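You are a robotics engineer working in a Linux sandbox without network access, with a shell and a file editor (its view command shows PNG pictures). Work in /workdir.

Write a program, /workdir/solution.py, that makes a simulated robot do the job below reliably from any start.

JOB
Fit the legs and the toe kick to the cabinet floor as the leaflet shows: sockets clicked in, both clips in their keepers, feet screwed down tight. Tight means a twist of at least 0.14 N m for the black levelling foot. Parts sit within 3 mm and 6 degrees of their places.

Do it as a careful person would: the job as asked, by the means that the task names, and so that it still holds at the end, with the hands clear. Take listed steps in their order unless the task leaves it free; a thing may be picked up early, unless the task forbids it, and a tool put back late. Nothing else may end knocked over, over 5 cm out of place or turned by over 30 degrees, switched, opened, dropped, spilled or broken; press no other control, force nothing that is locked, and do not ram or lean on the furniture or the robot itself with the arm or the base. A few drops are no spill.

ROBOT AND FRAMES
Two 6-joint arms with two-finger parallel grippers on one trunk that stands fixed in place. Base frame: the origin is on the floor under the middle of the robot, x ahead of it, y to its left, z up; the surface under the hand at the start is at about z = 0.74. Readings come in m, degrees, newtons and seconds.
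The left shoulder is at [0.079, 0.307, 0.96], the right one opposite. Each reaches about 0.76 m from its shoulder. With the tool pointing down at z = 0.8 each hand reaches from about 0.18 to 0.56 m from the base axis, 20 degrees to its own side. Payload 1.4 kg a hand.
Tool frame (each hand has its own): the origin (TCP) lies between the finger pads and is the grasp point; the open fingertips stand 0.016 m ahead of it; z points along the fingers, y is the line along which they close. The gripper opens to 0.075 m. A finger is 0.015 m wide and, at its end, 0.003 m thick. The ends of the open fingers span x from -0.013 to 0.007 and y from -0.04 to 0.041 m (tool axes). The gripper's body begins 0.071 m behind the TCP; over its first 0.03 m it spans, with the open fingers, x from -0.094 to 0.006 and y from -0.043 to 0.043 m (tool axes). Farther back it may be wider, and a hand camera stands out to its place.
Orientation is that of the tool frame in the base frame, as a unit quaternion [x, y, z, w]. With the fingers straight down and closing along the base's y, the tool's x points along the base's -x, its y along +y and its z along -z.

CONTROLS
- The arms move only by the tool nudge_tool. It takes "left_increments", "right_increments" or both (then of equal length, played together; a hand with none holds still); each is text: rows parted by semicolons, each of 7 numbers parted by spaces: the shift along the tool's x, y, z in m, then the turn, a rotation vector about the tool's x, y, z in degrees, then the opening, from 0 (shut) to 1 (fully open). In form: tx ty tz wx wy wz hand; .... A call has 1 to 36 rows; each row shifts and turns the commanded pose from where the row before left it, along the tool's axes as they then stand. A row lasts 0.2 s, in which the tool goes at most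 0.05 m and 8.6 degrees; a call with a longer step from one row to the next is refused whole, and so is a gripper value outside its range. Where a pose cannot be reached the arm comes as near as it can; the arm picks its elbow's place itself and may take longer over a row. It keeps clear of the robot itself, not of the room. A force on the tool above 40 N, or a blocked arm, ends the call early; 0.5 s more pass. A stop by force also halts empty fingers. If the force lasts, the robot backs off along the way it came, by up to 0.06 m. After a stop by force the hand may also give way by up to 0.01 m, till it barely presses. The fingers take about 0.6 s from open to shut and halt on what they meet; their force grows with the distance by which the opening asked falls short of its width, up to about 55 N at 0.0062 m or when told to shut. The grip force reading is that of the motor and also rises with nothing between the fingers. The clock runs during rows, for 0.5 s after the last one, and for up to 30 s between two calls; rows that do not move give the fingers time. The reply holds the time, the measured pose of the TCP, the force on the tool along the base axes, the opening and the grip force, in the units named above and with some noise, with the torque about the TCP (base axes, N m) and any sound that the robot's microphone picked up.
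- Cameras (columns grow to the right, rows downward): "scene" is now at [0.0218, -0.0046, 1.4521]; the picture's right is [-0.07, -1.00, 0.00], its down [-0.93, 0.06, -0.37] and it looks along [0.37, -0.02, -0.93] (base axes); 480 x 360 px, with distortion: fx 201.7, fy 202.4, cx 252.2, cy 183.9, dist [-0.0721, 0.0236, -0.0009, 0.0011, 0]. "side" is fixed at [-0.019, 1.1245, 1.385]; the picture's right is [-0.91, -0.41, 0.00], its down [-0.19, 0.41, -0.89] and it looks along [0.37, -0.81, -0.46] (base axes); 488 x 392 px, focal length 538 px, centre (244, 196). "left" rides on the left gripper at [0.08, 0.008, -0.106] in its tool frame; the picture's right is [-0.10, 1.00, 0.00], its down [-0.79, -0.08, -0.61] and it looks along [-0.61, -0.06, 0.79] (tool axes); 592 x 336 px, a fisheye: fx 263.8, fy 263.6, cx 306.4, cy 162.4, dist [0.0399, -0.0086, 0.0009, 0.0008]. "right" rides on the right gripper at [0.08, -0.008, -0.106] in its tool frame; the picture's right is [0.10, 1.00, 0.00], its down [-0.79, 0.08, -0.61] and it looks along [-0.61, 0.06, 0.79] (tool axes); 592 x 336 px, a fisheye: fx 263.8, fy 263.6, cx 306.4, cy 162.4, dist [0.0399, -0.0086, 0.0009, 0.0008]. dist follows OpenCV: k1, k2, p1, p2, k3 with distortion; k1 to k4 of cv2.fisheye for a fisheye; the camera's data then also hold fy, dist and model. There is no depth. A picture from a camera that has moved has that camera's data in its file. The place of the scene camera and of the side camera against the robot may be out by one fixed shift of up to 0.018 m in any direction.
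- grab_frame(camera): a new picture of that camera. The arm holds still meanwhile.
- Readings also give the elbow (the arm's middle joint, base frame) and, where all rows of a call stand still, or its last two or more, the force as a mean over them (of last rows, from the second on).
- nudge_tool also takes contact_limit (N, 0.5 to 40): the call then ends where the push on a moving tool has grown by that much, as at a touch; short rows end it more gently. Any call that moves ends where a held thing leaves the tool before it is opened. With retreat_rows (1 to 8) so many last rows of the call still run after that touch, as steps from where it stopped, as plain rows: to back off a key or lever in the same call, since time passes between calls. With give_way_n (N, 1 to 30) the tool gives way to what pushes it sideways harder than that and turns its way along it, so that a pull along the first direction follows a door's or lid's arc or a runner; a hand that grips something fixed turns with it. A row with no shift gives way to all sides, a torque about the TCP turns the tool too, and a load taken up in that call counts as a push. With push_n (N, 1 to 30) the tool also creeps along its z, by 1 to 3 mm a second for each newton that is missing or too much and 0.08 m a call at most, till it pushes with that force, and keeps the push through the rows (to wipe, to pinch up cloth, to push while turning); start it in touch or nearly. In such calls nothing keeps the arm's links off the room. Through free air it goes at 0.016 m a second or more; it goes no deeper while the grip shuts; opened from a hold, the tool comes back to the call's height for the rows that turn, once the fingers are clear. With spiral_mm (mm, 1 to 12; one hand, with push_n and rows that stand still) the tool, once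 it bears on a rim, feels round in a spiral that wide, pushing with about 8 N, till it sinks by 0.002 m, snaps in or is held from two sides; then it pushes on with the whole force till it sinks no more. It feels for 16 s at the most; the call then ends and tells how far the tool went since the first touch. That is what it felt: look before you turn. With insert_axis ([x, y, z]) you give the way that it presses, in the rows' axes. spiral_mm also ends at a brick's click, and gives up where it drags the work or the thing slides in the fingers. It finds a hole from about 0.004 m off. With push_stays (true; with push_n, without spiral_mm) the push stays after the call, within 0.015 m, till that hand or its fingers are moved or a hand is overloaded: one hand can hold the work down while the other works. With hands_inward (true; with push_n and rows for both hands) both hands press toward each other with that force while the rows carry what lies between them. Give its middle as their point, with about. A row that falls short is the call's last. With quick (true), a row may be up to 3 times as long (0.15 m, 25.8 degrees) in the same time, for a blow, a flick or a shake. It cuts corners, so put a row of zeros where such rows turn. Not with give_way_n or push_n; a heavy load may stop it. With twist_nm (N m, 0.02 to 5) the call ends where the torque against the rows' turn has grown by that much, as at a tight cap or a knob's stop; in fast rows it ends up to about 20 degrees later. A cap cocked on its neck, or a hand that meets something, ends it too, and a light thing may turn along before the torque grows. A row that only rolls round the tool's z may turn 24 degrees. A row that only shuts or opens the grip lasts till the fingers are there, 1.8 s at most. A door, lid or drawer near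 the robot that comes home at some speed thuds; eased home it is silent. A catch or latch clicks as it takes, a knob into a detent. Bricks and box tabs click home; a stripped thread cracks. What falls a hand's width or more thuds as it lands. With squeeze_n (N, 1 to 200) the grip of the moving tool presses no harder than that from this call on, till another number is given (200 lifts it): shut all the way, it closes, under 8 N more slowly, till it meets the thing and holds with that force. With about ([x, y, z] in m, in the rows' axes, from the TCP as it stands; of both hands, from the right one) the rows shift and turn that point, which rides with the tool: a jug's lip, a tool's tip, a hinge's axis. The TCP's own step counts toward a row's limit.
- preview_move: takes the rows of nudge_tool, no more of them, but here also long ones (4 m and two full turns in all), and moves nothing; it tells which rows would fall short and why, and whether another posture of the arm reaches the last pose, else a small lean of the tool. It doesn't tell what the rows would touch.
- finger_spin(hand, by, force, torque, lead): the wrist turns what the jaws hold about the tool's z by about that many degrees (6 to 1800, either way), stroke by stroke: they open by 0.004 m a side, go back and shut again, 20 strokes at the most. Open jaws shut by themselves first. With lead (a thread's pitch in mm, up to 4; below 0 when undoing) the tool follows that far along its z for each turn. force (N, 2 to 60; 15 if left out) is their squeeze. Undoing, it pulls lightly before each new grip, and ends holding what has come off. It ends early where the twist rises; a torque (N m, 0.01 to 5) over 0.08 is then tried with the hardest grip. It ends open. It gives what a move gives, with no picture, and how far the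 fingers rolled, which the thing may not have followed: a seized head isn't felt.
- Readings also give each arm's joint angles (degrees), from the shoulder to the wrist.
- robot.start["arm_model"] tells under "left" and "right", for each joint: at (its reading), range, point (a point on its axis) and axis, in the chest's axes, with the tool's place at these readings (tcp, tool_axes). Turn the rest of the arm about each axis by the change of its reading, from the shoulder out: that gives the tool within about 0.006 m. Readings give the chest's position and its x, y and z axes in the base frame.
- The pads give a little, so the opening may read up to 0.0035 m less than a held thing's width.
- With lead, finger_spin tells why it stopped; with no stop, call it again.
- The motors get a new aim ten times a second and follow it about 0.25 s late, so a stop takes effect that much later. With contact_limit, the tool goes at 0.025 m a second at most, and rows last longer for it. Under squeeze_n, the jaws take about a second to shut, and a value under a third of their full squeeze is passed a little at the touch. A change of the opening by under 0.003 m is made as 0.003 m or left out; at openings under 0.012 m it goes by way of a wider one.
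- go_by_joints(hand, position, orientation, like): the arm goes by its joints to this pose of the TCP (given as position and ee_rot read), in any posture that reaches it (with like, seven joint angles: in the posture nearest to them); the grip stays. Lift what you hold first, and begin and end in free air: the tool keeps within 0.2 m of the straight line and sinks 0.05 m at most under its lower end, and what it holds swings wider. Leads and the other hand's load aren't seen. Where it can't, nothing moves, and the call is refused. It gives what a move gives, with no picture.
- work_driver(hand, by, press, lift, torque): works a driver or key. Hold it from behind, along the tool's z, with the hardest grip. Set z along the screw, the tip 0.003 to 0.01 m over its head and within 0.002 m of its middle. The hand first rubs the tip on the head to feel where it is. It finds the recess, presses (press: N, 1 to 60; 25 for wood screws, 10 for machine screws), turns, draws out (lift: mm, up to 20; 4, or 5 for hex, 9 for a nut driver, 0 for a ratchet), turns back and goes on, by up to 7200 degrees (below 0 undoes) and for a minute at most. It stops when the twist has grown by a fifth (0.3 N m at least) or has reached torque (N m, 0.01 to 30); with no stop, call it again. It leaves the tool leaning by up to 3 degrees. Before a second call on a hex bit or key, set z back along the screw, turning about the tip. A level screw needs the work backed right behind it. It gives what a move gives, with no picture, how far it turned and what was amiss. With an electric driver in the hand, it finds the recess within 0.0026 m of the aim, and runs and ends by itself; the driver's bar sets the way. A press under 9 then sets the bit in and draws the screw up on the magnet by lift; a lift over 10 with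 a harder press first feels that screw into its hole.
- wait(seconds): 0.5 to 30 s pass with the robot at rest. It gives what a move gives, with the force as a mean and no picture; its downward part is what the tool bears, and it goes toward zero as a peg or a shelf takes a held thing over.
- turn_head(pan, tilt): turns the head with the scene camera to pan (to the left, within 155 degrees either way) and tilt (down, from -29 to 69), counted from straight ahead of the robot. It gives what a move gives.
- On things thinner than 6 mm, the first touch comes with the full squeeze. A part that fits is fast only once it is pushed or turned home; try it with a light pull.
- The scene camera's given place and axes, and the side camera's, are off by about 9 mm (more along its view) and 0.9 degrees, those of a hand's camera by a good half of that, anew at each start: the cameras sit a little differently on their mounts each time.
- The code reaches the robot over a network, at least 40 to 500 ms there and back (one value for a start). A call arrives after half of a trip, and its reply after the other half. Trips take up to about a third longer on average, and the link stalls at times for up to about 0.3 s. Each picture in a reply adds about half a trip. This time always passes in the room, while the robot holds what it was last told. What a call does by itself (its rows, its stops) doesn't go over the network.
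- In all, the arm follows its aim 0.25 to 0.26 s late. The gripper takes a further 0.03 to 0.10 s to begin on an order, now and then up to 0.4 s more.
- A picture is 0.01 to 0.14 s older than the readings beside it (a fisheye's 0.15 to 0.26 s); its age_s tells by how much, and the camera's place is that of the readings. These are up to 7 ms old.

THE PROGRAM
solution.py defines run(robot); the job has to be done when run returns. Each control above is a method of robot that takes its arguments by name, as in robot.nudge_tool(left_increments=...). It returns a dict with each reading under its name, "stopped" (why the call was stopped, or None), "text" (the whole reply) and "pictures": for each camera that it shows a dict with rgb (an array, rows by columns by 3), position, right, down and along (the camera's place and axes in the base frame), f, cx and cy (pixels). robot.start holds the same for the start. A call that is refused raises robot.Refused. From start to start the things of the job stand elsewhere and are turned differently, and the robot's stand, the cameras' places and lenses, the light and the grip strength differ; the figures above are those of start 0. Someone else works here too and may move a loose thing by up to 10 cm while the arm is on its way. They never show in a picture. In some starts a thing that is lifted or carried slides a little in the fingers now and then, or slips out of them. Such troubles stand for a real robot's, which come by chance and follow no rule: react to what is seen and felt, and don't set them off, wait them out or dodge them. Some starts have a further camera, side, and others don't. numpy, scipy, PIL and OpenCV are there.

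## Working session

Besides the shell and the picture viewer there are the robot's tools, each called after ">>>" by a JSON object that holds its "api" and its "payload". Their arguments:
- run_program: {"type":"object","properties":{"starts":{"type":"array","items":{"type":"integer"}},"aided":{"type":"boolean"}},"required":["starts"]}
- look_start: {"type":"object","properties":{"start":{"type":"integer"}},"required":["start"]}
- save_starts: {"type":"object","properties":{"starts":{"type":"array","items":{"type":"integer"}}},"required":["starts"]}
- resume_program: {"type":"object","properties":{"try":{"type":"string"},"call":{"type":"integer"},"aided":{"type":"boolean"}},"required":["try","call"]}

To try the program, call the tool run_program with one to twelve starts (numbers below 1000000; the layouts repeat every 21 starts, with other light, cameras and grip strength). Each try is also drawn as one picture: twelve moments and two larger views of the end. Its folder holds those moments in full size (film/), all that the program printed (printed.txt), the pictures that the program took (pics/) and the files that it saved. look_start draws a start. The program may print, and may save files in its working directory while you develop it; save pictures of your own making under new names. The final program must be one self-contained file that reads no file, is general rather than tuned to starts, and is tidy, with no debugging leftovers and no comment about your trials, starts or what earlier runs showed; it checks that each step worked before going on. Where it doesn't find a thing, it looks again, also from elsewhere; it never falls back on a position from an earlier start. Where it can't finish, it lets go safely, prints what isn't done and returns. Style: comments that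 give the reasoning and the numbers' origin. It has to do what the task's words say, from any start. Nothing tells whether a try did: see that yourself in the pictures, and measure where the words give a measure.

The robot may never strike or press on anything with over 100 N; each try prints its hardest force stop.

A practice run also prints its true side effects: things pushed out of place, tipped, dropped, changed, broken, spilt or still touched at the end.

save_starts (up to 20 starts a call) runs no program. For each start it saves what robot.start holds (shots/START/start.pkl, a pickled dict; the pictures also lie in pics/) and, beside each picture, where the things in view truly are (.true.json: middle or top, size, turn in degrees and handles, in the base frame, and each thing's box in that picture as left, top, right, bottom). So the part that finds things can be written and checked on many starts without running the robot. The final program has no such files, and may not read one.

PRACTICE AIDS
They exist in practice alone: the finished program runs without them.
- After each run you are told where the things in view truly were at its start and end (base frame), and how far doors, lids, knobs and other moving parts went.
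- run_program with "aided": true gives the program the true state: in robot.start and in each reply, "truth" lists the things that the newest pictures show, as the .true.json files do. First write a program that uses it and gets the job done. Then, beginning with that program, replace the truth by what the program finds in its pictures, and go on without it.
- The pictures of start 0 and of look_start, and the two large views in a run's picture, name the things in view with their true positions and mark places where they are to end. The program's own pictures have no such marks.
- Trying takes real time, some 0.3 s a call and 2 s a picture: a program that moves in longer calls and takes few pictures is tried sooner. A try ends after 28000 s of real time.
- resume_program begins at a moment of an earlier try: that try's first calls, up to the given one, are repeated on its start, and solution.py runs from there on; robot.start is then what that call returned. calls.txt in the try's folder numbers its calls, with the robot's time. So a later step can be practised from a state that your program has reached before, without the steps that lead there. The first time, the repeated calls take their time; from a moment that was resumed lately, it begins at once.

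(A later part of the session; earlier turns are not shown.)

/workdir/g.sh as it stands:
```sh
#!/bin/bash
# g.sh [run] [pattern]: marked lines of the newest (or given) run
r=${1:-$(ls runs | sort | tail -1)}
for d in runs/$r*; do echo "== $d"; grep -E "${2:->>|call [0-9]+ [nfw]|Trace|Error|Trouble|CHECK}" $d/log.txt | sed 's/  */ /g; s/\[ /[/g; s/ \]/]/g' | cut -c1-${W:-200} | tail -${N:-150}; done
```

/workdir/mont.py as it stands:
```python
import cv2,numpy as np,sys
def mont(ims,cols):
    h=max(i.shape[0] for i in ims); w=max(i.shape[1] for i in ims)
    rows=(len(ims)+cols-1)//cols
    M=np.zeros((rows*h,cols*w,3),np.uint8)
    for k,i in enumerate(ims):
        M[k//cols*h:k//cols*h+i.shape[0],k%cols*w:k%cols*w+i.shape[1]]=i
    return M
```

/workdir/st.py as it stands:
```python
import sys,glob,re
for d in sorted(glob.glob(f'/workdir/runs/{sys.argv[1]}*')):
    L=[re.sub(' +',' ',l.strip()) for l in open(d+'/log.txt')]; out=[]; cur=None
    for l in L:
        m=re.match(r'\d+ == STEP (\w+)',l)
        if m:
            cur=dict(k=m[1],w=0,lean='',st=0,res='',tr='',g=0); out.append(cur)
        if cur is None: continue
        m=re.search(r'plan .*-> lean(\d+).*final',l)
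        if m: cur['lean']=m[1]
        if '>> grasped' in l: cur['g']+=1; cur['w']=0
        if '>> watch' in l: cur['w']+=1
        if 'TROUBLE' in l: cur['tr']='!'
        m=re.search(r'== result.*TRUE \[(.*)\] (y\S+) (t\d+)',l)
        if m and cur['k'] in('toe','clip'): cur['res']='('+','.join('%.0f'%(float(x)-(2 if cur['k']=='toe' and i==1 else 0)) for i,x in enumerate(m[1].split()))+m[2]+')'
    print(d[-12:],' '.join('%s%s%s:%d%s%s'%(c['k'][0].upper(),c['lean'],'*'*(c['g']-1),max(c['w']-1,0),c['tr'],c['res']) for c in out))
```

>>> {"api": "run_program", "payload": {"starts": [112,113,114,115,116,117,140,125], "aided": true}}

```text
start 112: the program ran to its end; ended at 2433 s after 1096 calls; force stops 0; side effects: plinth foot0 is still touched; picture: runs/048_start112/film.png
truly, at the start (base frame, m): cabinet floor panel middle [0.466, -0.081, 0.749], turned -89.0 degrees; grey cabinet leg middle [0.522, 0.386, 0.779], turned -20.0 degrees; grey cabinet leg middle [0.439, 0.226, 0.779], turned -111.0 degrees; grey cabinet leg middle [0.312, -0.528, 0.779], turned -60.0 degrees; grey cabinet leg middle [0.511, -0.45, 0.779], turned -61.0 degrees; blue toe kick clip middle [0.549, 0.169, 0.75], turned -73.0 degrees; blue toe kick clip middle [0.682, -0.356, 0.75], turned 88.0 degrees; brown toe kick board middle [0.283, 0.071, 0.782], turned -94.0 degrees; black leg socket middle [0.35, -0.335, 0.759], turned -90.0 degrees; black levelling foot middle [0.529, 0.271, 0.757], turned -135.0 degrees; black leg socket middle [0.262, -0.369, 0.756], turned 44.0 degrees; black levelling foot middle [0.336, 0.409, 0.755], turned 138.0 degrees; black leg socket middle [0.413, -0.592, 0.756], turned -106.0 degrees; black levelling foot middle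 [0.662, 0.231, 0.755], turned 120.0 degrees; black leg socket middle [0.59, -0.335, 0.759], turned -90.0 degrees; black levelling foot middle [0.612, 0.43, 0.755], turned 105.0 degrees
truly, at the end (base frame, m): cabinet floor panel middle [0.466, -0.081, 0.749], turned -89.0 degrees; grey cabinet leg middle [0.544, 0.05, 0.803], turned -90.0 degrees; grey cabinet leg middle [0.42, 0.049, 0.803], turned -180.0 degrees; grey cabinet leg middle [0.547, -0.21, 0.803], turned 0.0 degrees; grey cabinet leg middle [0.422, -0.211, 0.803], turned 0.0 degrees; blue toe kick clip middle [0.411, -0.212, 0.79], turned -90.0 degrees; blue toe kick clip middle [0.41, 0.049, 0.79], turned -90.0 degrees; brown toe kick board middle [0.371, -0.081, 0.8], turned -90.0 degrees; black leg socket middle [0.422, -0.211, 0.764], turned -90.0 degrees; black levelling foot middle [0.645, -0.01, 0.755], turned -87.0 degrees; black leg socket middle [0.544, 0.05, 0.764], turned 90.0 degrees; black levelling foot middle [0.547, -0.21, 0.843], turned 93.0 degrees; black leg socket middle [0.547, -0.21, 0.764], turned -90.0 degrees; black levelling foot middle [0.422, -0.211, 0.843], turned -74.0 degrees; black leg socket middle [0.419, 0.049, 0.764], turned -90.0 degrees; black levelling foot middle [0.544, 0.05, 0.843], turned 31.0 degrees
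Setback: the toe kick slipped out of the fingers.
Setback: the clip slipped out of the fingers.
Setback: the foot slipped out of the fingers.
Setback: the fingers closed to 0.000 m on the foot.
Setback: a foot is no longer where it was.
Setback: the fingers closed to 0.034 m on the foot.
Setback: the fingers closed to 0.000 m on the foot.
ld,*a,**k))
                                                          ~^^^^^^^^^^^^
  File "solution.py", line 2839, in _
    if Dev.troubles>=MAX_TROUBLES: raise TooMany('too many troubles')
                                   ^^^^^^^^^^^^^^^^^^^^^^^^^^^^^^^^^^
<run_path>.TooMany: too many troubles

start 113: the program ran to its end; ended at 2219 s after 1030 calls; force stops 0; side effects: none; picture: runs/048_start113/film.png
truly, at the start (base frame, m): cabinet floor panel middle [0.403, 0.046, 0.749], turned -87.0 degrees; grey cabinet leg middle [0.653, 0.304, 0.779], turned 82.0 degrees; grey cabinet leg middle [0.483, 0.287, 0.779], turned 0.0 degrees; grey cabinet leg middle [0.315, -0.308, 0.779], turned -42.0 degrees; grey cabinet leg middle [0.583, -0.434, 0.779], turned -74.0 degrees; blue toe kick clip middle [0.476, 0.552, 0.75], turned -121.0 degrees; blue toe kick clip middle [0.653, -0.281, 0.75], turned -158.0 degrees; brown toe kick board middle [0.207, 0.035, 0.782], turned 92.0 degrees; black leg socket middle [0.344, -0.399, 0.756], turned -43.0 degrees; black levelling foot middle [0.408, 0.413, 0.76], turned -31.0 degrees; black leg socket middle [0.38, -0.235, 0.759], turned -90.0 degrees; black levelling foot middle [0.565, 0.298, 0.755], turned 109.0 degrees; black leg socket middle [0.235, -0.357, 0.756], turned -167.0 degrees; black levelling foot middle [0.293, 0.301, 0.755], turned -144.0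 degrees; black leg socket middle [0.493, -0.409, 0.756], turned 3.0 degrees; black levelling foot middle [0.581, 0.148, 0.755], turned 26.0 degrees
truly, at the end (base frame, m): cabinet floor panel middle [0.403, 0.046, 0.749], turned -87.0 degrees; grey cabinet leg middle [0.351, 0.174, 0.803], turned 2.0 degrees; grey cabinet leg middle [0.477, 0.18, 0.803], turned 2.0 degrees; grey cabinet leg middle [0.489, -0.08, 0.803], turned 2.0 degrees; grey cabinet leg middle [0.364, -0.086, 0.803], turned 3.0 degrees; blue toe kick clip middle [0.353, -0.087, 0.79], turned -87.0 degrees; blue toe kick clip middle [0.341, 0.173, 0.79], turned -88.0 degrees; brown toe kick board middle [0.309, 0.041, 0.8], turned -87.0 degrees; black leg socket middle [0.477, 0.18, 0.764], turned -88.0 degrees; black levelling foot middle [0.477, 0.18, 0.843], turned -75.0 degrees; black leg socket middle [0.489, -0.08, 0.764], turned -87.0 degrees; black levelling foot middle [0.489, -0.08, 0.843], turned 67.0 degrees; black leg socket middle [0.352, 0.174, 0.764], turned -87.0 degrees; black levelling foot middle [0.364, -0.086, 0.843], turned -126.0 degrees; black leg socket middle [0.364, -0.086, 0.764], turned 93.0 degrees; black levelling foot middle [0.351, 0.174, 0.843], turned 45.0 degrees
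Setback: the left hand has met something.

start 114: the program ran to its end; ended at 2405 s after 1208 calls; force stops 0; side effects: none; picture: runs/048_start114/film.png
truly, at the start (base frame, m): cabinet floor panel middle [0.489, -0.064, 0.749], turned -93.0 degrees; grey cabinet leg middle [0.296, 0.422, 0.779], turned 70.0 degrees; grey cabinet leg middle [0.627, 0.233, 0.779], turned 75.0 degrees; grey cabinet leg middle [0.722, -0.457, 0.779], turned -126.0 degrees; grey cabinet leg middle [0.629, -0.391, 0.779], turned 84.0 degrees; blue toe kick clip middle [0.44, 0.215, 0.75], turned -2.0 degrees; blue toe kick clip middle [0.464, -0.461, 0.75], turned -7.0 degrees; brown toe kick board middle [0.288, -0.013, 0.782], turned -95.0 degrees; black leg socket middle [0.342, -0.317, 0.756], turned -136.0 degrees; black levelling foot middle [0.468, 0.313, 0.76], turned 44.0 degrees; black leg socket middle [0.48, -0.335, 0.759], turned -90.0 degrees; black levelling foot middle [0.318, 0.241, 0.755], turned 116.0 degrees; black leg socket middle [0.314, -0.474, 0.756], turned -92.0 degrees; black levelling foot middle [0.513, 0.448, 0.755], turned 165.0 degrees; black leg socket middle [0.493, -0.578, 0.756], turned -17.0 degrees; black levelling foot middle [0.726, 0.293, 0.755], turned 103.0 degrees
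truly, at the end (base frame, m): cabinet floor panel middle [0.489, -0.064, 0.749], turned -93.0 degrees; grey cabinet leg middle [0.451, 0.068, 0.803], turned -3.0 degrees; grey cabinet leg middle [0.576, 0.062, 0.803], turned 87.0 degrees; grey cabinet leg middle [0.437, -0.191, 0.803], turned 178.0 degrees; grey cabinet leg middle [0.562, -0.198, 0.803], turned 89.0 degrees; blue toe kick clip middle [0.44, 0.069, 0.79], turned -94.0 degrees; blue toe kick clip middle [0.426, -0.191, 0.79], turned -94.0 degrees; brown toe kick board middle [0.395, -0.058, 0.8], turned -93.0 degrees; black leg socket middle [0.575, 0.061, 0.764], turned 87.0 degrees; black levelling foot middle [0.45, 0.068, 0.843], turned 12.0 degrees; black leg socket middle [0.562, -0.198, 0.764], turned -93.0 degrees; black levelling foot middle [0.562, -0.198, 0.843], turned 99.0 degrees; black leg socket middle [0.437, -0.192, 0.764], turned -93.0 degrees; black levelling foot middle [0.576, 0.062, 0.843], turned 102.0 degrees; black leg socket middle [0.451, 0.068, 0.764], turned 86.0 degrees; black levelling foot middle [0.437, -0.191, 0.843], turned -34.0 degrees

start 115: the program ran to its end; ended at 2714 s after 1449 calls; force stops 0; side effects: none; picture: runs/048_start115/film.png
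truly, at the start (base frame, m): cabinet floor panel middle [0.508, 0.037, 0.749], turned -94.0 degrees; grey cabinet leg middle [0.275, 0.303, 0.779], turned -87.0 degrees; grey cabinet leg middle [0.543, 0.533, 0.779], turned 93.0 degrees; grey cabinet leg middle [0.353, -0.387, 0.779], turned 34.0 degrees; grey cabinet leg middle [0.333, -0.296, 0.779], turned 0.0 degrees; blue toe kick clip middle [0.627, 0.299, 0.75], turned 28.0 degrees; blue toe kick clip middle [0.523, -0.354, 0.75], turned -127.0 degrees; brown toe kick board middle [0.332, 0.145, 0.782], turned -92.0 degrees; black leg socket middle [0.288, -0.197, 0.756], turned -89.0 degrees; black levelling foot middle [0.436, 0.51, 0.755], turned 25.0 degrees; black leg socket middle [0.48, -0.235, 0.759], turned -90.0 degrees; black levelling foot middle [0.713, 0.307, 0.755], turned -102.0 degrees; black leg socket middle [0.692, -0.328, 0.756], turned -88.0 degrees; black levelling foot middle [0.418, 0.292, 0.755], turned 43.0 degrees; black leg socket middle [0.605, -0.491, 0.756], turned 31.0 degrees; black levelling foot middle [0.56, 0.371, 0.757], turned 108.0 degrees
truly, at the end (base frame, m): cabinet floor panel middle [0.508, 0.037, 0.749], turned -94.0 degrees; grey cabinet leg middle [0.472, 0.17, 0.803], turned -93.0 degrees; grey cabinet leg middle [0.597, 0.161, 0.803], turned 88.0 degrees; grey cabinet leg middle [0.579, -0.098, 0.803], turned 86.0 degrees; grey cabinet leg middle [0.454, -0.089, 0.803], turned -3.0 degrees; blue toe kick clip middle [0.443, -0.089, 0.79], turned -93.0 degrees; blue toe kick clip middle [0.461, 0.171, 0.79], turned -93.0 degrees; brown toe kick board middle [0.415, 0.042, 0.8], turned -94.0 degrees; black leg socket middle [0.472, 0.17, 0.764],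 turned -94.0 degrees; black levelling foot middle [0.472, 0.17, 0.843], turned -39.0 degrees; black leg socket middle [0.597, 0.161, 0.764], turned 86.0 degrees; black levelling foot middle [0.454, -0.089, 0.843], turned 105.0 degrees; black leg socket middle [0.454, -0.089, 0.764], turned -94.0 degrees; black levelling foot middle [0.579, -0.098, 0.843], turned -114.0 degrees; black leg socket middle [0.579, -0.098, 0.764], turned 86.0 degrees; black levelling foot middle [0.597, 0.161, 0.843], turned 128.0 degrees
Setback: the clip is not in its place.
Setback: the clip is not in its place.

start 116: the program ran to its end; ended at 2205 s after 1069 calls; force stops 0; side effects: none; picture: runs/048_start116/film.png
truly, at the start (base frame, m): cabinet floor panel middle [0.418, 0.02, 0.749], turned -91.0 degrees; grey cabinet leg middle [0.684, 0.317, 0.779], turned 95.0 degrees; grey cabinet leg middle [0.266, 0.292, 0.779], turned -11.0 degrees; grey cabinet leg middle [0.459, -0.325, 0.779], turned 124.0 degrees; grey cabinet leg middle [0.59, -0.11, 0.779], turned -173.0 degrees; blue toe kick clip middle [0.495, 0.297, 0.75], turned -88.0 degrees; blue toe kick clip middle [0.618, -0.453, 0.75], turned -19.0 degrees; brown toe kick board middle [0.237, 0.033, 0.782], turned 95.0 degrees; black leg socket middle [0.3, -0.235, 0.759], turned -90.0 degrees; black levelling foot middle [0.313, 0.536, 0.755], turned -102.0 degrees; black leg socket middle [0.217, -0.215, 0.756], turned -108.0 degrees; black levelling foot middle [0.408, 0.515, 0.755], turned 155.0 degrees; black leg socket middle [0.629, -0.307, 0.756], turned -134.0 degrees; black levelling foot middle [0.593, 0.25, 0.755], turned -179.0 degrees; black leg socket middle [0.37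, -0.487, 0.756], turned -57.0 degrees; black levelling foot middle [0.621, 0.445, 0.755], turned 97.0 degrees
truly, at the end (base frame, m): cabinet floor panel middle [0.418, 0.02, 0.749], turned -91.0 degrees; grey cabinet leg middle [0.371, -0.109, 0.803], turned 90.0 degrees; grey cabinet leg middle [0.5, 0.149, 0.803], turned -1.0 degrees; grey cabinet leg middle [0.496, -0.111, 0.803], turned -179.0 degrees; grey cabinet leg middle [0.375, 0.151, 0.803], turned 178.0 degrees; blue toe kick clip middle [0.364, 0.151, 0.79], turned -90.0 degrees; blue toe kick clip middle [0.36, -0.109, 0.79], turned -90.0 degrees; brown toe kick board middle [0.324, 0.02, 0.8], turned -91.0 degrees; black leg socket middle [0.5, 0.149, 0.764], turned -91.0 degrees; black levelling foot middle [0.5, 0.149, 0.843], turned -73.0 degrees; black leg socket middle [0.371, -0.109, 0.764], turned -91.0 degrees; black levelling foot middle [0.496, -0.111, 0.843], turned -99.0 degrees; black leg socket middle [0.375, 0.151, 0.764], turned 89.0 degrees; black levelling foot middle [0.375, 0.151, 0.843], turned -1.0 degrees; black leg socket middle [0.496, -0.111, 0.764], turned -91.0 degrees; black levelling foot middle [0.371, -0.109, 0.843], turned 37.0 degrees
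Setback: the socket does not find its seat.
Setback: the panel is not where it was.

start 117: the program ran to its end; ended at 2375 s after 1198 calls; force stops 0; side effects: none; picture: runs/048_start117/film.png
truly, at the start (base frame, m): cabinet floor panel middle [0.452, -0.064, 0.749], turned 89.0 degrees; grey cabinet leg middle [0.659, 0.19, 0.779], turned 58.0 degrees; grey cabinet leg middle [0.64, 0.266, 0.779], turned 106.0 degrees; grey cabinet leg middle [0.38, -0.443, 0.779], turned -179.0 degrees; grey cabinet leg middle [0.496, -0.445, 0.779], turned 159.0 degrees; blue toe kick clip middle [0.366, 0.201, 0.75], turned -98.0 degrees; blue toe kick clip middle [0.294, -0.498, 0.75], turned -109.0 degrees; brown toe kick board middle [0.256, -0.012, 0.782], turned -96.0 degrees; black leg socket middle [0.243, -0.257, 0.756], turned -161.0 degrees; black levelling foot middle [0.506, 0.213, 0.755], turned 32.0 degrees; black leg socket middle [0.416, -0.542, 0.756], turned -30.0 degrees; black levelling foot middle [0.237, 0.225, 0.755], turned 71.0 degrees; black leg socket middle [0.571, -0.546, 0.756], turned 0.0 degrees; black levelling foot middle [0.309, 0.438, 0.755], turned 121.0 degrees; black leg socket middle [0.635, -0.364, 0.756], turned 127.0 degrees; black levelling foot middle [0.508, 0.419, 0.755], turned 126.0 degrees
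truly, at the end (base frame, m): cabinet floor panel middle [0.452, -0.063, 0.749], turned 89.0 degrees; grey cabinet leg middle [0.37, -0.192, 0.803], turned 1.0 degrees; grey cabinet leg middle [0.499, 0.066, 0.803], turned 89.0 degrees; grey cabinet leg middle [0.495, -0.194, 0.803], turned 178.0 degrees; grey cabinet leg middle [0.374, 0.068, 0.803], turned -90.0 degrees; blue toe kick clip middle [0.509, 0.065, 0.79], turned 87.0 degrees; blue toe kick clip middle [0.505, -0.195, 0.79], turned 86.0 degrees; brown toe kick board middle [0.544, -0.068, 0.8], turned 89.0 degrees; black leg socket middle [0.495, -0.194, 0.764], turned -91.0 degrees; black levelling foot middle [0.374, 0.068, 0.843], turned -29.0 degrees; black leg socket middle [0.499, 0.066, 0.764], turned -91.0 degrees; black levelling foot middle [0.495, -0.194, 0.843], turned 24.0 degrees; black leg socket middle [0.374, 0.068, 0.764], turned -91.0 degrees; black levelling foot middle [0.499, 0.066, 0.843], turned -45.0 degrees; black leg socket middle [0.37, -0.192, 0.764], turned 89.0 degrees; black levelling foot middle [0.37, -0.192, 0.843], turned 51.0 degrees
Setback: the socket does not find its seat.

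start 140: the program ran to its end; ended at 1531 s after 742 calls; force stops 0; side effects: none; picture: runs/048_start140/film.png
truly, at the start (base frame, m): cabinet floor panel middle [0.525, 0.102, 0.749], turned 85.0 degrees; grey cabinet leg middle [0.599, 0.424, 0.779], turned -3.0 degrees; grey cabinet leg middle [0.626, 0.346, 0.779], turned -67.0 degrees; grey cabinet leg middle [0.312, -0.148, 0.779], turned 110.0 degrees; grey cabinet leg middle [0.491, -0.349, 0.779], turned 51.0 degrees; blue toe kick clip middle [0.804, 0.373, 0.75], turned 98.0 degrees; blue toe kick clip middle [0.698, -0.261, 0.75], turned 129.0 degrees; brown toe kick board middle [0.319, 0.113, 0.782], turned -84.0 degrees; black leg socket middle [0.406, -0.33, 0.756], turned -36.0 degrees; black levelling foot middle [0.386, 0.352, 0.755], turned 163.0 degrees; black leg socket middle [0.781, -0.167, 0.756], turned -1.0 degrees; black levelling foot middle [0.557, 0.572, 0.755], turned 68.0 degrees; black leg socket middle [0.557, -0.393, 0.756], turned 94.0 degrees; black levelling foot middle [0.532, 0.367, 0.755], turned -141.0 degrees; black leg socket middle [0.596, -0.258, 0.758], turned 94.0 degrees; black levelling foot middle [0.406, 0.578, 0.755], turned 65.0 degrees
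truly, at the end (base frame, m): cabinet floor panel middle [0.455, 0.103, 0.749], turned 85.0 degrees; grey cabinet leg middle [0.387, 0.239, 0.803], turned -4.0 degrees; grey cabinet leg middle [0.364, -0.02, 0.803], turned -96.0 degrees; grey cabinet leg middle [0.511, 0.228, 0.803], turned 175.0 degrees; grey cabinet leg middle [0.489, -0.03, 0.803], turned 85.0 degrees; blue toe kick clip middle [0.888, 0.385, 0.75], turned 83.0 degrees; blue toe kick clip middle [0.521, 0.227, 0.79], turned 84.0 degrees; brown toe kick board middle [0.546, 0.095, 0.8], turned 85.0 degrees; black leg socket middle [0.489, -0.031, 0.764], turned -95.0 degrees; black levelling foot middle [0.386, 0.352, 0.755], turned 163.0 degrees; black leg socket middle [0.364, -0.02, 0.764], turned 85.0 degrees; black levelling foot middle [0.557, 0.572, 0.755], turned 68.0 degrees; black leg socket middle [0.386, 0.239, 0.764], turned 85.0 degrees; black levelling foot middle [0.532, 0.367, 0.755], turned -141.0 degrees; black leg socket middle [0.511, 0.228, 0.764], turned 85.0 degrees; black levelling foot middle [0.406, 0.578, 0.755], turned 65.0 degrees
Setback: no clip can be taken.
Setback: no clip can be taken.
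Setback: no clip can be taken.
Setback: no clip can be taken.
Setback: no clip can be taken.
Setback: no clip can be taken.
Setback: no clip can be taken.
ld,*a,**k))
                                                          ~^^^^^^^^^^^^
  File "solution.py", line 2839, in _
    if Dev.troubles>=MAX_TROUBLES: raise TooMany('too many troubles')
                                   ^^^^^^^^^^^^^^^^^^^^^^^^^^^^^^^^^^
<run_path>.TooMany: too many troubles

start 125: the program ran to its end; ended at 3006 s after 1543 calls; force stops 0; side effects: none; picture: runs/048_start125/film.png
truly, at the start (base frame, m): cabinet floor panel middle [0.541, -0.022, 0.749], turned 92.0 degrees; grey cabinet leg middle [0.608, 0.3, 0.779], turned 86.0 degrees; grey cabinet leg middle [0.38, 0.072, 0.779], turned 17.0 degrees; grey cabinet leg middle [0.283, -0.195, 0.779], turned -81.0 degrees; grey cabinet leg middle [0.464, -0.384, 0.779], turned -31.0 degrees; blue toe kick clip middle [0.437, 0.237, 0.75], turned 117.0 degrees; blue toe kick clip middle [0.278, -0.354, 0.75], turned -67.0 degrees; brown toe kick board middle [0.302, 0.067, 0.782], turned -88.0 degrees; black leg socket middle [0.254, -0.442, 0.756], turned -70.0 degrees; black levelling foot middle [0.475, 0.441, 0.755], turned -5.0 degrees; black leg socket middle [0.594, -0.373, 0.756], turned -48.0 degrees; black levelling foot middle [0.348, 0.443, 0.755], turned 112.0 degrees; black leg socket middle [0.374, -0.209, 0.758], turned 96.0 degrees; black levelling foot middle [0.271, 0.308, 0.755], turned 103.0 degrees; black leg socket middle [0.521, -0.475, 0.756], turned 30.0 degrees; black levelling foot middle [0.615, 0.441, 0.755], turned 114.0 degrees
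truly, at the end (base frame, m): cabinet floor panel middle [0.51, -0.023, 0.749], turned 92.0 degrees; grey cabinet leg middle [0.425, 0.104, 0.803], turned 92.0 degrees; grey cabinet leg middle [0.55, 0.108, 0.803], turned 2.0 degrees; grey cabinet leg middle [0.434, -0.155, 0.803], turned 2.0 degrees; grey cabinet leg middle [0.559, -0.151, 0.803], turned 2.0 degrees; blue toe kick clip middle [0.569, -0.151, 0.79], turned 92.0 degrees; blue toe kick clip middle [0.56, 0.108, 0.79], turned 92.0 degrees; brown toe kick board middle [0.601, -0.02, 0.8], turned 92.0 degrees; black leg socket middle [0.425, 0.104, 0.764], turned -88.0 degrees; black levelling foot middle [0.55, 0.108, 0.843], turned -93.0 degrees; black leg socket middle [0.55, 0.108, 0.764], turned -88.0 degrees; black levelling foot middle [0.434, -0.155, 0.843], turned -22.0 degrees; black leg socket middle [0.434, -0.156, 0.764], turned 92.0 degrees; black levelling foot middle [0.425, 0.104, 0.843], turned 75.0 degrees; black leg socket middle [0.559, -0.151, 0.764], turned 92.0 degrees; black levelling foot middle [0.559, -0.151, 0.843], turned 25.0 degrees
Setback: the clip's tongue does not go into its keeper.
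Setback: the panel does not go back to its place.
```

```bash
cd /workdir; python3 st.py 048; W=230 ./g.sh 048 "TROUBLE"; grep -nE "plan DRAG|draw_nearer|add clip|see.*clip|settle|work|picture" runs/048_start140/log.txt | sed 's/  */ /g' | awk -F: '$1<260' | grep -A40 -m1 "DRAG" | cut -c1-200
```

```text
048_start112 S15:1 S22*:1 S0:1 S22:1 L15:1 L22:1 L7:1 L7:1 T0:0! T0**:1(-1,-1,-0y-1) C0*:1(0,-0,0y-1) T:0(-1,-1,-0y-1) C:0! C7:1(-0,-1,0y-2) T:0(-1,-1,-0y-1) F22*:1 F30:0! F30:1 F0*:1 F:0! F:0! F:0! F:0!
048_start113 S7:1 S7*:1 S0:1 S0*:1 L7:1 L7:1 L22:1 L7*:1 T0***:1(1,-0,-0y0) C15:1(-0,1,0y0) T:0(1,-0,-0y0) C0:0! C0:1(0,0,0y0) T:0(0,-0,-0y0) F30:1 F7:1 F15:1 F22:1
048_start114 S23*:1 S15:2 S22:1 S0:1 L30:1 L30:1 L8:1 L7*:1 T0*:1(-0,-0,-0y-0) C8:2(-0,0,0y-3) T:0(-0,-0,-0y-0) C0:1(0,1,0y-3) T:0(-0,-0,-0y-0) F30:1 F30:1 F8:1 F0*:1
048_start115 S30*:1 S30:1 S23:1 S7*:1 L22:1 L22:1 L7:1 L7:1 T0:1(-0,-2,-0y-0) C15*:1! T0:1(2,1,-0y-0) C7:1! T:0(2,1,-0y-0) C7:1(1,-0,0y1) T:0(2,1,-0y-0) C7*:1(0,1,0y1) T:0(2,1,-0y0) F30:1 F30*:2 F7:1 F7*:2
048_start116 S30:2 S7:1 S30:7! S22:1 S0:1 L7:1 L15:1 L30:1 L7*:1 T0**:1(1,-0,-0y-0) C0:1(-0,1,0y1) T:0(1,-0,-0y-0) C0*:1(-0,1,0y1) T:0(1,-0,-0y-0) F0:1 F37:2! F0*:1 F0:1 F22:1
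048_start117 S30:1 S8:1 S22:7! S8:1 S0*:1 L23:1 L8:1 L15:1 L30:1 T15****:1(-5,1,-0y-0) C0:1(-1,-0,0y-4) T15:1(-3,2,0y-0) C:0(-0,2,0y-2) C7*:1(-1,1,0y-2) T:0(-3,2,-0y-0) F0:1 F23:3 F0:1 F30:1
048_start125 S22:1 S22*:1 S0:1 S7*:1 L7**:1 L7:1 L7:1 L22:1 T22****:1(-8,2,-0y0) C0:2! T22**:1(0,1,-0y0) C8*:1(1,-0,0y-1) T:0(0,1,-0y0) C8*:1(2,2,0y-0) T:0(1,1,-0y0) F8*:2 F15:1 F30:1 F0:1!
048_start140 S30*:1 S30:1 S23*:2 S8*:2 L15*:1 L15:1 L23:1 L23:1 T22****:1(-1,1,-0y0) C8*:1(-1,1,0y-1) T:0(0,2,-0y0) C:0! C:0! C:0! C:0! C:0! C:0! C:0!
== runs/048_start112
 423 !! TROUBLE the toe kick slipped out of the fingers call 290 pic 49 attempt step fit_board place_board bring carry_out travel follow send
 653 !! TROUBLE the clip slipped out of the fingers call 457 pic 75 attempt step fit_clip bring carry_out set_down travel follow send
1010 !! TROUBLE the foot slipped out of the fingers call 685 pic 99 attempt step fit_foot bring carry_out travel follow send
1549 !! TROUBLE the fingers closed to 0.000 m on the foot call 1042 pic 130 attempt step fit_foot bring carry_out grasp close_on
1571 !! TROUBLE a foot is no longer where it was call 1056 pic 134 attempt step fit_foot bring approach
1611 !! TROUBLE the fingers closed to 0.034 m on the foot call 1076 pic 139 attempt step fit_foot bring carry_out draw_nearer close_on
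1651 !! TROUBLE the fingers closed to 0.000 m on the foot call 1096 pic 143 attempt step fit_foot bring carry_out grasp close_on
 if Dev.troubles>=MAX_TROUBLES: raise TooMany('too many troubles')
== runs/048_start113
 697 !! TROUBLE the left hand has met something call 516 pic 79 attempt step fit_clip bring carry_out grasp close_on settle
== runs/048_start114
== runs/048_start115
 533 !! TROUBLE the clip is not in its place call 416 pic 69 attempt step check
 634 !! TROUBLE the clip is not in its place call 494 pic 83 attempt step check
== runs/048_start116
 258 !! TROUBLE the socket does not find its seat call 162 pic 31 attempt step fit_socket enter
 934 !! TROUBLE the panel is not where it was call 694 pic 104 attempt step fit_foot enter line_up
== runs/048_start117
 241 !! TROUBLE the socket does not find its seat call 152 pic 30 attempt step fit_socket enter
== runs/048_start125
 903 !! TROUBLE the clip's tongue does not go into its keeper call 695 pic 86 attempt step fit_clip
2100 !! TROUBLE the panel does not go back to its place call 1525 pic 182 attempt restore_panel
== runs/048_start140
1005 !! TROUBLE no clip can be taken call 735 pic 96 attempt step fit_clip bring approach plan cheapest
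1007 !! TROUBLE no clip can be taken call 737 pic 97 attempt step fit_clip bring approach plan cheapest
1008 !! TROUBLE no clip can be taken call 738 pic 98 attempt step fit_clip bring approach plan cheapest
1009 !! TROUBLE no clip can be taken call 739 pic 99 attempt step fit_clip bring approach plan cheapest
1010 !! TROUBLE no clip can be taken call 740 pic 100 attempt step fit_clip bring approach plan cheapest
1011 !! TROUBLE no clip can be taken call 741 pic 101 attempt step fit_clip bring approach plan cheapest
1012 !! TROUBLE no clip can be taken call 742 pic 102 attempt step fit_clip bring approach plan cheapest
 if Dev.troubles>=MAX_TROUBLES: raise TooMany('too many troubles')
59: 114 plan DRAG clip [806 367 750] left c36.0 w4 lean50 [ 8.2 86.4 30.8 12.8 3.2 93.7] [-61.5 51.1 0. ] 1.2s
60: 116 plan DRAG clip [806 367 750] left c36.0 w4 lean50 [ 8.2 86.4 30.8 12.8 3.2 93.7] [-61.5 51.1 0. ] 2.0s
61: 120 picture 15 left call 48
62: 120 see True q0.54 s0.53 n92 c0.92 [-1.4 0.7 0.9] [0.4 0.3 7. ] clip [ 1 -6 1] y-16 t0/0 d0.21
63: 122 plan DRAG clip [805 367 751] left c36.0 w4 lean50 [ 8.2 85.6 32.5 12.1 3.4 93.8] [-63.5 29.4 0. ] 1.3s
65: 122 == draw_nearer call 48
66: 125 settle 4 [3.2 0.7 5.5] [ 0.3 -0.8 -0.2] F2
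67: 126 >> work 54 F [-8.6 -0.8 1.6] T [-0.02, -0.04, 0.03] w18.2
68: 127 >> work 56 F [-1.7 -0.5 2. ] T [0.01, 0.05, 0.02] w0.0
69: 132 picture 16 left call 61
71: 132 == done draw_nearer [526.5 101.5 757.7] [ 0. -0. 85.1] panel err [ 1.5 -0.5 -0.3] 0.1
75: 139 picture 17 right call 65
80: 145 picture 18 right call 68
84: 146 see True q0.76 s0.76 n39 c0.88 [ 1.2 -0.5 -0.6] [-0.4 -0. -0.5] clip [-1 0 0] y-1 t0/0 d0.41
89: 152 picture 19 right call 71
93: 154 add clip [-1 -1 1] y-1 t0/0 d0.26
95: 158 settle 1 [ 1.6 0.9 -0.2] [ 0.7 0. -0.8] F2
96: 158 settle 1 [-1. 0.1 -0.3] [ 0.1 0.2 -0.1] F2
98: 164 picture 20 right call 79
104: 168 settle 2 [0.4 3.4 2.6] [0.5 0.1 0.3] F5
107: 183 picture 21 left call 93
114: 188 settle 3 [ 4.5 -2.2 4.3] [-0.4 -1. -0. ] F7
115: 190 settle 2 [ 0.6 -0.8 0.3] [-0. -0. -0.1] F7
117: 195 picture 22 left call 104
121: 199 settle 3 [-0.4 0.7 0.1] [0.6 0.1 0.1] F2
122: 201 picture 23 left call 109
126: 204 settle 3 [0. 0.6 0.3] [ 0.2 -0.3 0.1] F5
127: 206 >> work 113 [0.4 1.3 0.8] [ 0.3 0.1 -0.3] F [-5. 1.4 4.7] T [-0.02, 0.13, 0.03] w40.9
129: 208 >> work 114 [-0. 4.7 -4.6] [ 1.2 -0. -0.3] F [-3.2 1.5 20.9] T [-0.4, 0.28, -0.11] w40.9
130: 210 >> work 115 [-0.2 0.7 -0.3] [ 0.3 0.1 -0.2] F [0.9 0.7 6. ] T [-0.12, 0.18, -0.01] w40.9
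131: 213 picture 24 left call 119
139: 219 picture 25 right call 123
146: 221 settle 1 [-1.6 -0.4 -1.3] [ 0.3 0.3 -0.9] F1
147: 222 settle 3 [-0.2 0.8 -0.9] [ 0. 0.1 -0.1] F1
149: 228 picture 26 right call 133
153: 230 settle 2 [-0.4 1.4 0.9] [0.2 0. 0. ] F2
154: 232 picture 27 right call 137
158: 235 settle 2 [ 0.1 -0.3 -0.6] [-0.1 -0.1 0.1] F1
159: 236 >> work 140 [-0.4 0.6 1. ] [ 0.2 -0.3 -0. ] F [-1. -0.5 2.3] T [-0.05, 0.07, -0.03] w40.9
160: 239 >> work 141 [-1. 4.1 -3.9] [1. 0. 0.3] F [ 0.4 1. 19.4] T [0.02, -0.01, 0.03] w40.9
162: 240 >> work 142 [-3.8 6.1 -7.7] [1.6 0.5 0.1] F [ 2.4 1.8 24. ] T [-0.34, 0.37, -0.09] w40.9
```

```bash
cd /workdir && sed -n 55,72p runs/048_start140/log.txt | sed 's/  */ /g' | cut -c1-330; S=2 python3 rv.py 048_start140 15 16
```

```text
 111 picture 14 left call 45
 111 learn panel_in q0.89 s0.88 n159 [-0.2 0.2 1.3] [-0.2 -0.1 -0.3] off [-0.1 0.2 -0. 0. 0.6 -0.5] panel err [ 1.5 -0.7 -0.3] 0.1
 112 add clip [ 5 -7 -3] y-23 t0/0 d0.28
 112 == survey panel err [ 1.5 -0.7 -0.3] 0.1 15 [] toe kick [ 1 -1 1] y-0 t0/0 d0.43; foot [-1 -5 2] y0 t0/0 d0.59; leg [-1 2 3] y-0 t0/0 d0.41; socket [ 1 -1 1] y0 t0/0 d0.31; socket [ 0 -2 2] y-1 t2/3 d0.38; clip [ 0 -1 1] y-0 t0/0 d0.40; socket [0 0 3] y-0 t0/0 d0.35; socket [ 1 -1 0] y-1 t0/0 d0.28; leg [ 1 -1 0] y-2 t0/0 d
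 114 plan DRAG clip [806 367 750] left c36.0 w4 lean50 [ 8.2 86.4 30.8 12.8 3.2 93.7] [-61.5 51.1 0. ] 1.2s
 116 plan DRAG clip [806 367 750] left c36.0 w4 lean50 [ 8.2 86.4 30.8 12.8 3.2 93.7] [-61.5 51.1 0. ] 2.0s
 120 picture 15 left call 48
 120 see True q0.54 s0.53 n92 c0.92 [-1.4 0.7 0.9] [0.4 0.3 7. ] clip [ 1 -6 1] y-16 t0/0 d0.21
 122 plan DRAG clip [805 367 751] left c36.0 w4 lean50 [ 8.2 85.6 32.5 12.1 3.4 93.8] [-63.5 29.4 0. ] 1.3s
 122 CHECKPOINT 48
 122 == draw_nearer call 48
 125 settle 4 [3.2 0.7 5.5] [ 0.3 -0.8 -0.2] F2
 126 >> work 54 F [-8.6 -0.8 1.6] T [-0.02, -0.04, 0.03] w18.2
 127 >> work 56 F [-1.7 -0.5 2. ] T [0.01, 0.05, 0.02] w0.0
 132 picture 16 left call 61
 132 learn panel_in q0.88 s0.88 n158 [-0.1 0.4 0.7] [-0.1 -0. -0.2] off [-0.1 0.2 -0.1 -0. 0.6 -0.6] panel err [ 1.5 -0.5 -0.3] 0.1
 132 == done draw_nearer [526.5 101.5 757.7] [ 0. -0. 85.1] panel err [ 1.5 -0.5 -0.3] 0.1
 133 CHECKPOINT 61
```

View /workdir/tmp/a.png

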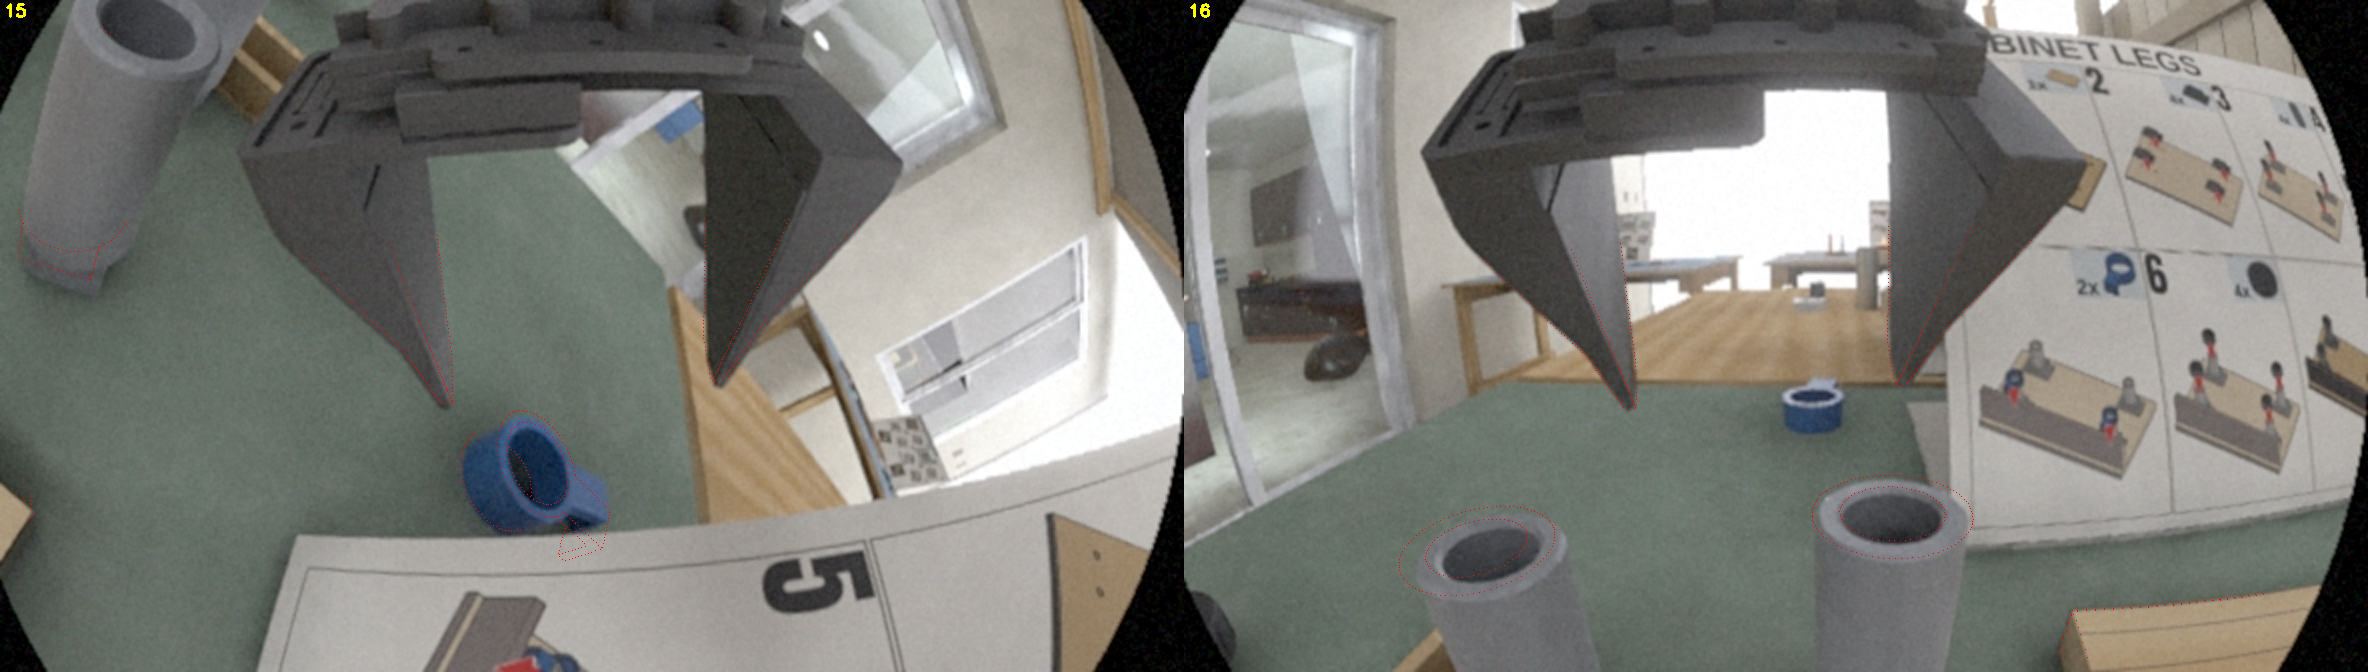

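```bash
cd /workdir && awk '/picture 12[6-9] /{p=1} p{print}' runs/048_start112/log.txt | grep -vE "learn|CHECK" | sed 's/  */ /g' | cut -c1-210 | head -70; S=1 C=3 python3 rv.py 048_start112 129 130 134 138 139 143
```

```text
1466 picture 126 right call 990
1467 see True q0.82 s0.81 n126 c0.91 [0.7 2.1 0.1] [-0.3 0.8 0. ] foot [ 2 -3 0] y0 t1/0 d0.16
1467 >> measure 126 True q0.82 [0.7 2.1 3.7] [-0.3 0.8 0. ] TRUE [-0.4 -0.1 3.1] y2 t0
1468 settle 2 [-0.4 -0.5 -0.3] [ 0.2 0.2 -0.1] F1
1473 >> work 994 F [3.1 1.1 2.1] T [-0.05, 0.05, 0.08] w46.8
1476 >> work 995 F [2.9 0.1 4.2] T [-0.08, 0.02, 0.06] w46.8
1480 >> work 996 F [2.8 0.4 3.3] T [-0.08, 0.02, 0.05] w46.8
1482 >> work 997 F [ 2.7 -0.4 3.3] T [-0.06, 0.04, 0.02] w46.8
1483 >> stroke right [ -52.5 -285. ] lean0 False -285 h2.1
1485 >> work 999 F [ 2.6 1. -0.4] T [-0.02, 0.01, -0.05] w63.8
1487 settle 3 [1.8 0.1 1.4] [-0.1 -0.2 -0.1] F3
1488 picture 127 right call 1004
1488 see True q0.79 s0.79 n123 c0.91 [1.2 1.7 0.1] [-0.7 0.6 0. ] foot [ 1 -3 0] y0 t1/0 d0.16
1488 >> measure 127 True q0.79 [1.2 1.7 2.2] [-0.7 0.6 0. ] TRUE [-0.4 -0.1 2.1] y-4 t0
1490 settle 2 [ 0. -1.3 -0.1] [ 0.1 -0.2 0.1] F2
1494 >> work 1008 F [-3.2 -1.2 2.2] T [-0.05, 0.03, 0.01] w46.6
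1498 >> work 1009 F [-2.3 -1. 2. ] T [-0.03, 0.03, 0.07] w46.6
1502 >> work 1010 F [3.4 0. 6. ] T [-0.03, -0.09, 0.08] w46.6
1506 >> work 1011 F [ 3.1 -0.7 6.4] T [-0.1, 0.0, 0.04] w46.6
1509 >> work 1012 F [ 2.2 -1.3 6.8] T [-0.11, 0.04, 0.07] w46.6
1511 >> work 1013 F [ 2.5 -1.3 5.9] T [-0.12, 0.04, 0.08] w46.6
1512 >> stroke right [ -52.5 -285. ] lean0 False -285 h0.6
1515 >> work 1015 F [ 3.3 2.3 -1.2] T [-0.03, 0.03, -0.04] w63.6
1516 settle 2 [ 0.2 -0.6 -0.2] [-0.4 -0.1 -0.1] F2
1518 picture 128 right call 1019
1518 see True q0.79 s0.78 n119 c0.91 [ 1.5 1.9 -0.4] [-0.7 0.4 -0. ] foot [ 1 -4 0] y0 t1/0 d0.16
1518 >> measure 128 True q0.79 [1.5 1.9 0.2] [-0.7 0.4 -0. ] TRUE [-0.4 -0.1 0.1] y2 t0
1518 settle 0 [-0.1 -0.5 -0.2] [-0.4 -0.1 -0.1] F3
1523 >> work 1021 F [-0.8 0.3 2.5] T [0.0, 0.05, 0.3] w47.0
1525 >> work 1022 F [-0.3 0.5 3.3] T [0.0, 0.03, 0.27] w46.8
1526 >> work 1023 F [-3.1 -1.3 0.5] T [0.01, 0.06, 0.32] w46.8
1528 >> work 1024 F [-3.3 -1.5 0. ] T [-0.01, -0.01, 0.28] w46.8
1529 >> work 1025 F [-3.3 -0.3 1.2] T [-0.02, 0.02, 0.27] w46.8
1531 >> work 1026 F [-3.7 -2.2 1.3] T [-0.03, -0.02, 0.27] w46.8
1533 >> work 1027 F [-3.4 -1.4 0.5] T [-0.03, -0.02, 0.44] w46.8
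1534 >> work 1028 F [-3.9 -1.6 2.2] T [0.0, -0.05, 0.54] w46.8
1537 call 1030 nudge_tool {} right hand out of reach, approached as far as the arm can: row 1 (row 1: the arm can't take that pose from this posture; short by 0.0 m and 4.0 degrees)
1537 >> stroke right [ -52.5 -285. ] lean0 True -103 h0.0
1538 picture 129 right call 1032
1539 see True q0.79 s0.78 n119 c0.87 [2. 0.4 0.1] [-0.5 0.8 -0. ] foot [ 0 -4 0] y0 t1/0 d0.16
1539 >> measure 129 True q0.79 [2. 0.4 0.1] [-0.5 0.8 -0. ] TRUE [-0.4 -0.1 0.1] y0 t0
1539 == result foot True [0. 0. 0.] [0. 0. 0.] TRUE [-0.4 -0.1 0.1] y0 t0
1539 == STEP foot [419. 47.] call 1033 t2258 cpu120
1539 plan foot [626 -18 756] right c11.5 g30 w0.0 lean45 room14 roll-8 -> lean45 room28 roll-2 [300 200 740] STAGE 0.3s
1542 picture 130 right call 1036
1544 see True q0.62 s0.58 n63 c0.84 [ 0.7 0.3 -14.1] [ 0.1 -0.2 0. ] foot [ -4 -1 -13] y0 t0/180 d0.18
1544 plan foot [616 -21 756] right c10.8 g29 w0.0 lean38 room9 roll-9 -> lean38 room24 roll-2 [300 200 740] STAGE 0.2s
1547 settle 3 [-0.2 -0.2 -2.1] [-0. 0.3 -0.1] F7
1548 settle 1 [1. 0.7 0.3] [ 0.2 -0. -0.1] F4
1549 !! TROUBLE the fingers closed to 0.000 m on the foot call 1042 pic 130 attempt step fit_foot bring carry_out grasp close_on
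1553 picture 131 scene call 1046
1553 == STEP foot [419. 47.] call 1046 t2288 cpu123
1553 plan foot [616 -21 756] right c12.5 g29 w0.0 lean38 room10 roll5 -> lean38 room24 roll-2 [300 200 740] STAGE 0.2s
1559 picture 132 right call 1050
1559 see False q0.26 s0.25 n33 c0.71 [ 0. -0. 0.] [0. 0. 0.] foot [-22 -9 1] y0 t0/180 d0.18
1560 see False q0.25 s0.24 n31 c0.74 [ 0. -0. 0.] [0. 0. 0.] foot [-22 -9 1] y0 t0/180 d0.18
1561 plan foot [616 -21 756] right c12.5 g29 w0.0 lean38 room10 roll5 -> lean38 room24 roll-2 [300 200 740] STAGE 0.2s
1564 picture 133 right call 1053
1564 see False q0.29 s0.28 n26 c0.74 [ 0. -0. 0.] [0. 0. 0.] foot [-22 -9 1] y0 t0/180 d0.18
1565 see False q0.30 s0.30 n28 c0.75 [ 0. -0. 0.] [0. 0. 0.] foot [-22 -9 1] y0 t0/180 d0.18
1566 plan foot [616 -21 756] right c12.5 g29 w0.0 lean38 room10 roll5 -> lean38 room24 roll-2 [300 200 740] STAGE 0.2s
1569 picture 134 right call 1056
1569 see False q0.23 s0.23 n30 c0.68 [ 0. -0. 0.] [0. 0. 0.] foot [-22 -9 1] y0 t0/180 d0.18
1571 see False q0.24 s0.23 n30 c0.71 [ 0. -0. 0.] [0. 0. 0.] foot [-22 -9 1] y0 t0/180 d0.18
1571 !! TROUBLE a foot is no longer where it was call 1056 pic 134 attempt step fit_foot bring approach
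1576 picture 135 scene call 1059
1581 picture 136 right call 1062
1582 add foot [-11 -8 -5] y0 t1/180 d0.29
1582 == STEP foot [419. 47.] call 1062 t2336 cpu131
1583 plan foot [625 -21 756] right c15.2 g29 w0.0 lean38 room6 roll-8 -> lean38 room24 roll-2 [300 200 740] STAGE 0.2s
```

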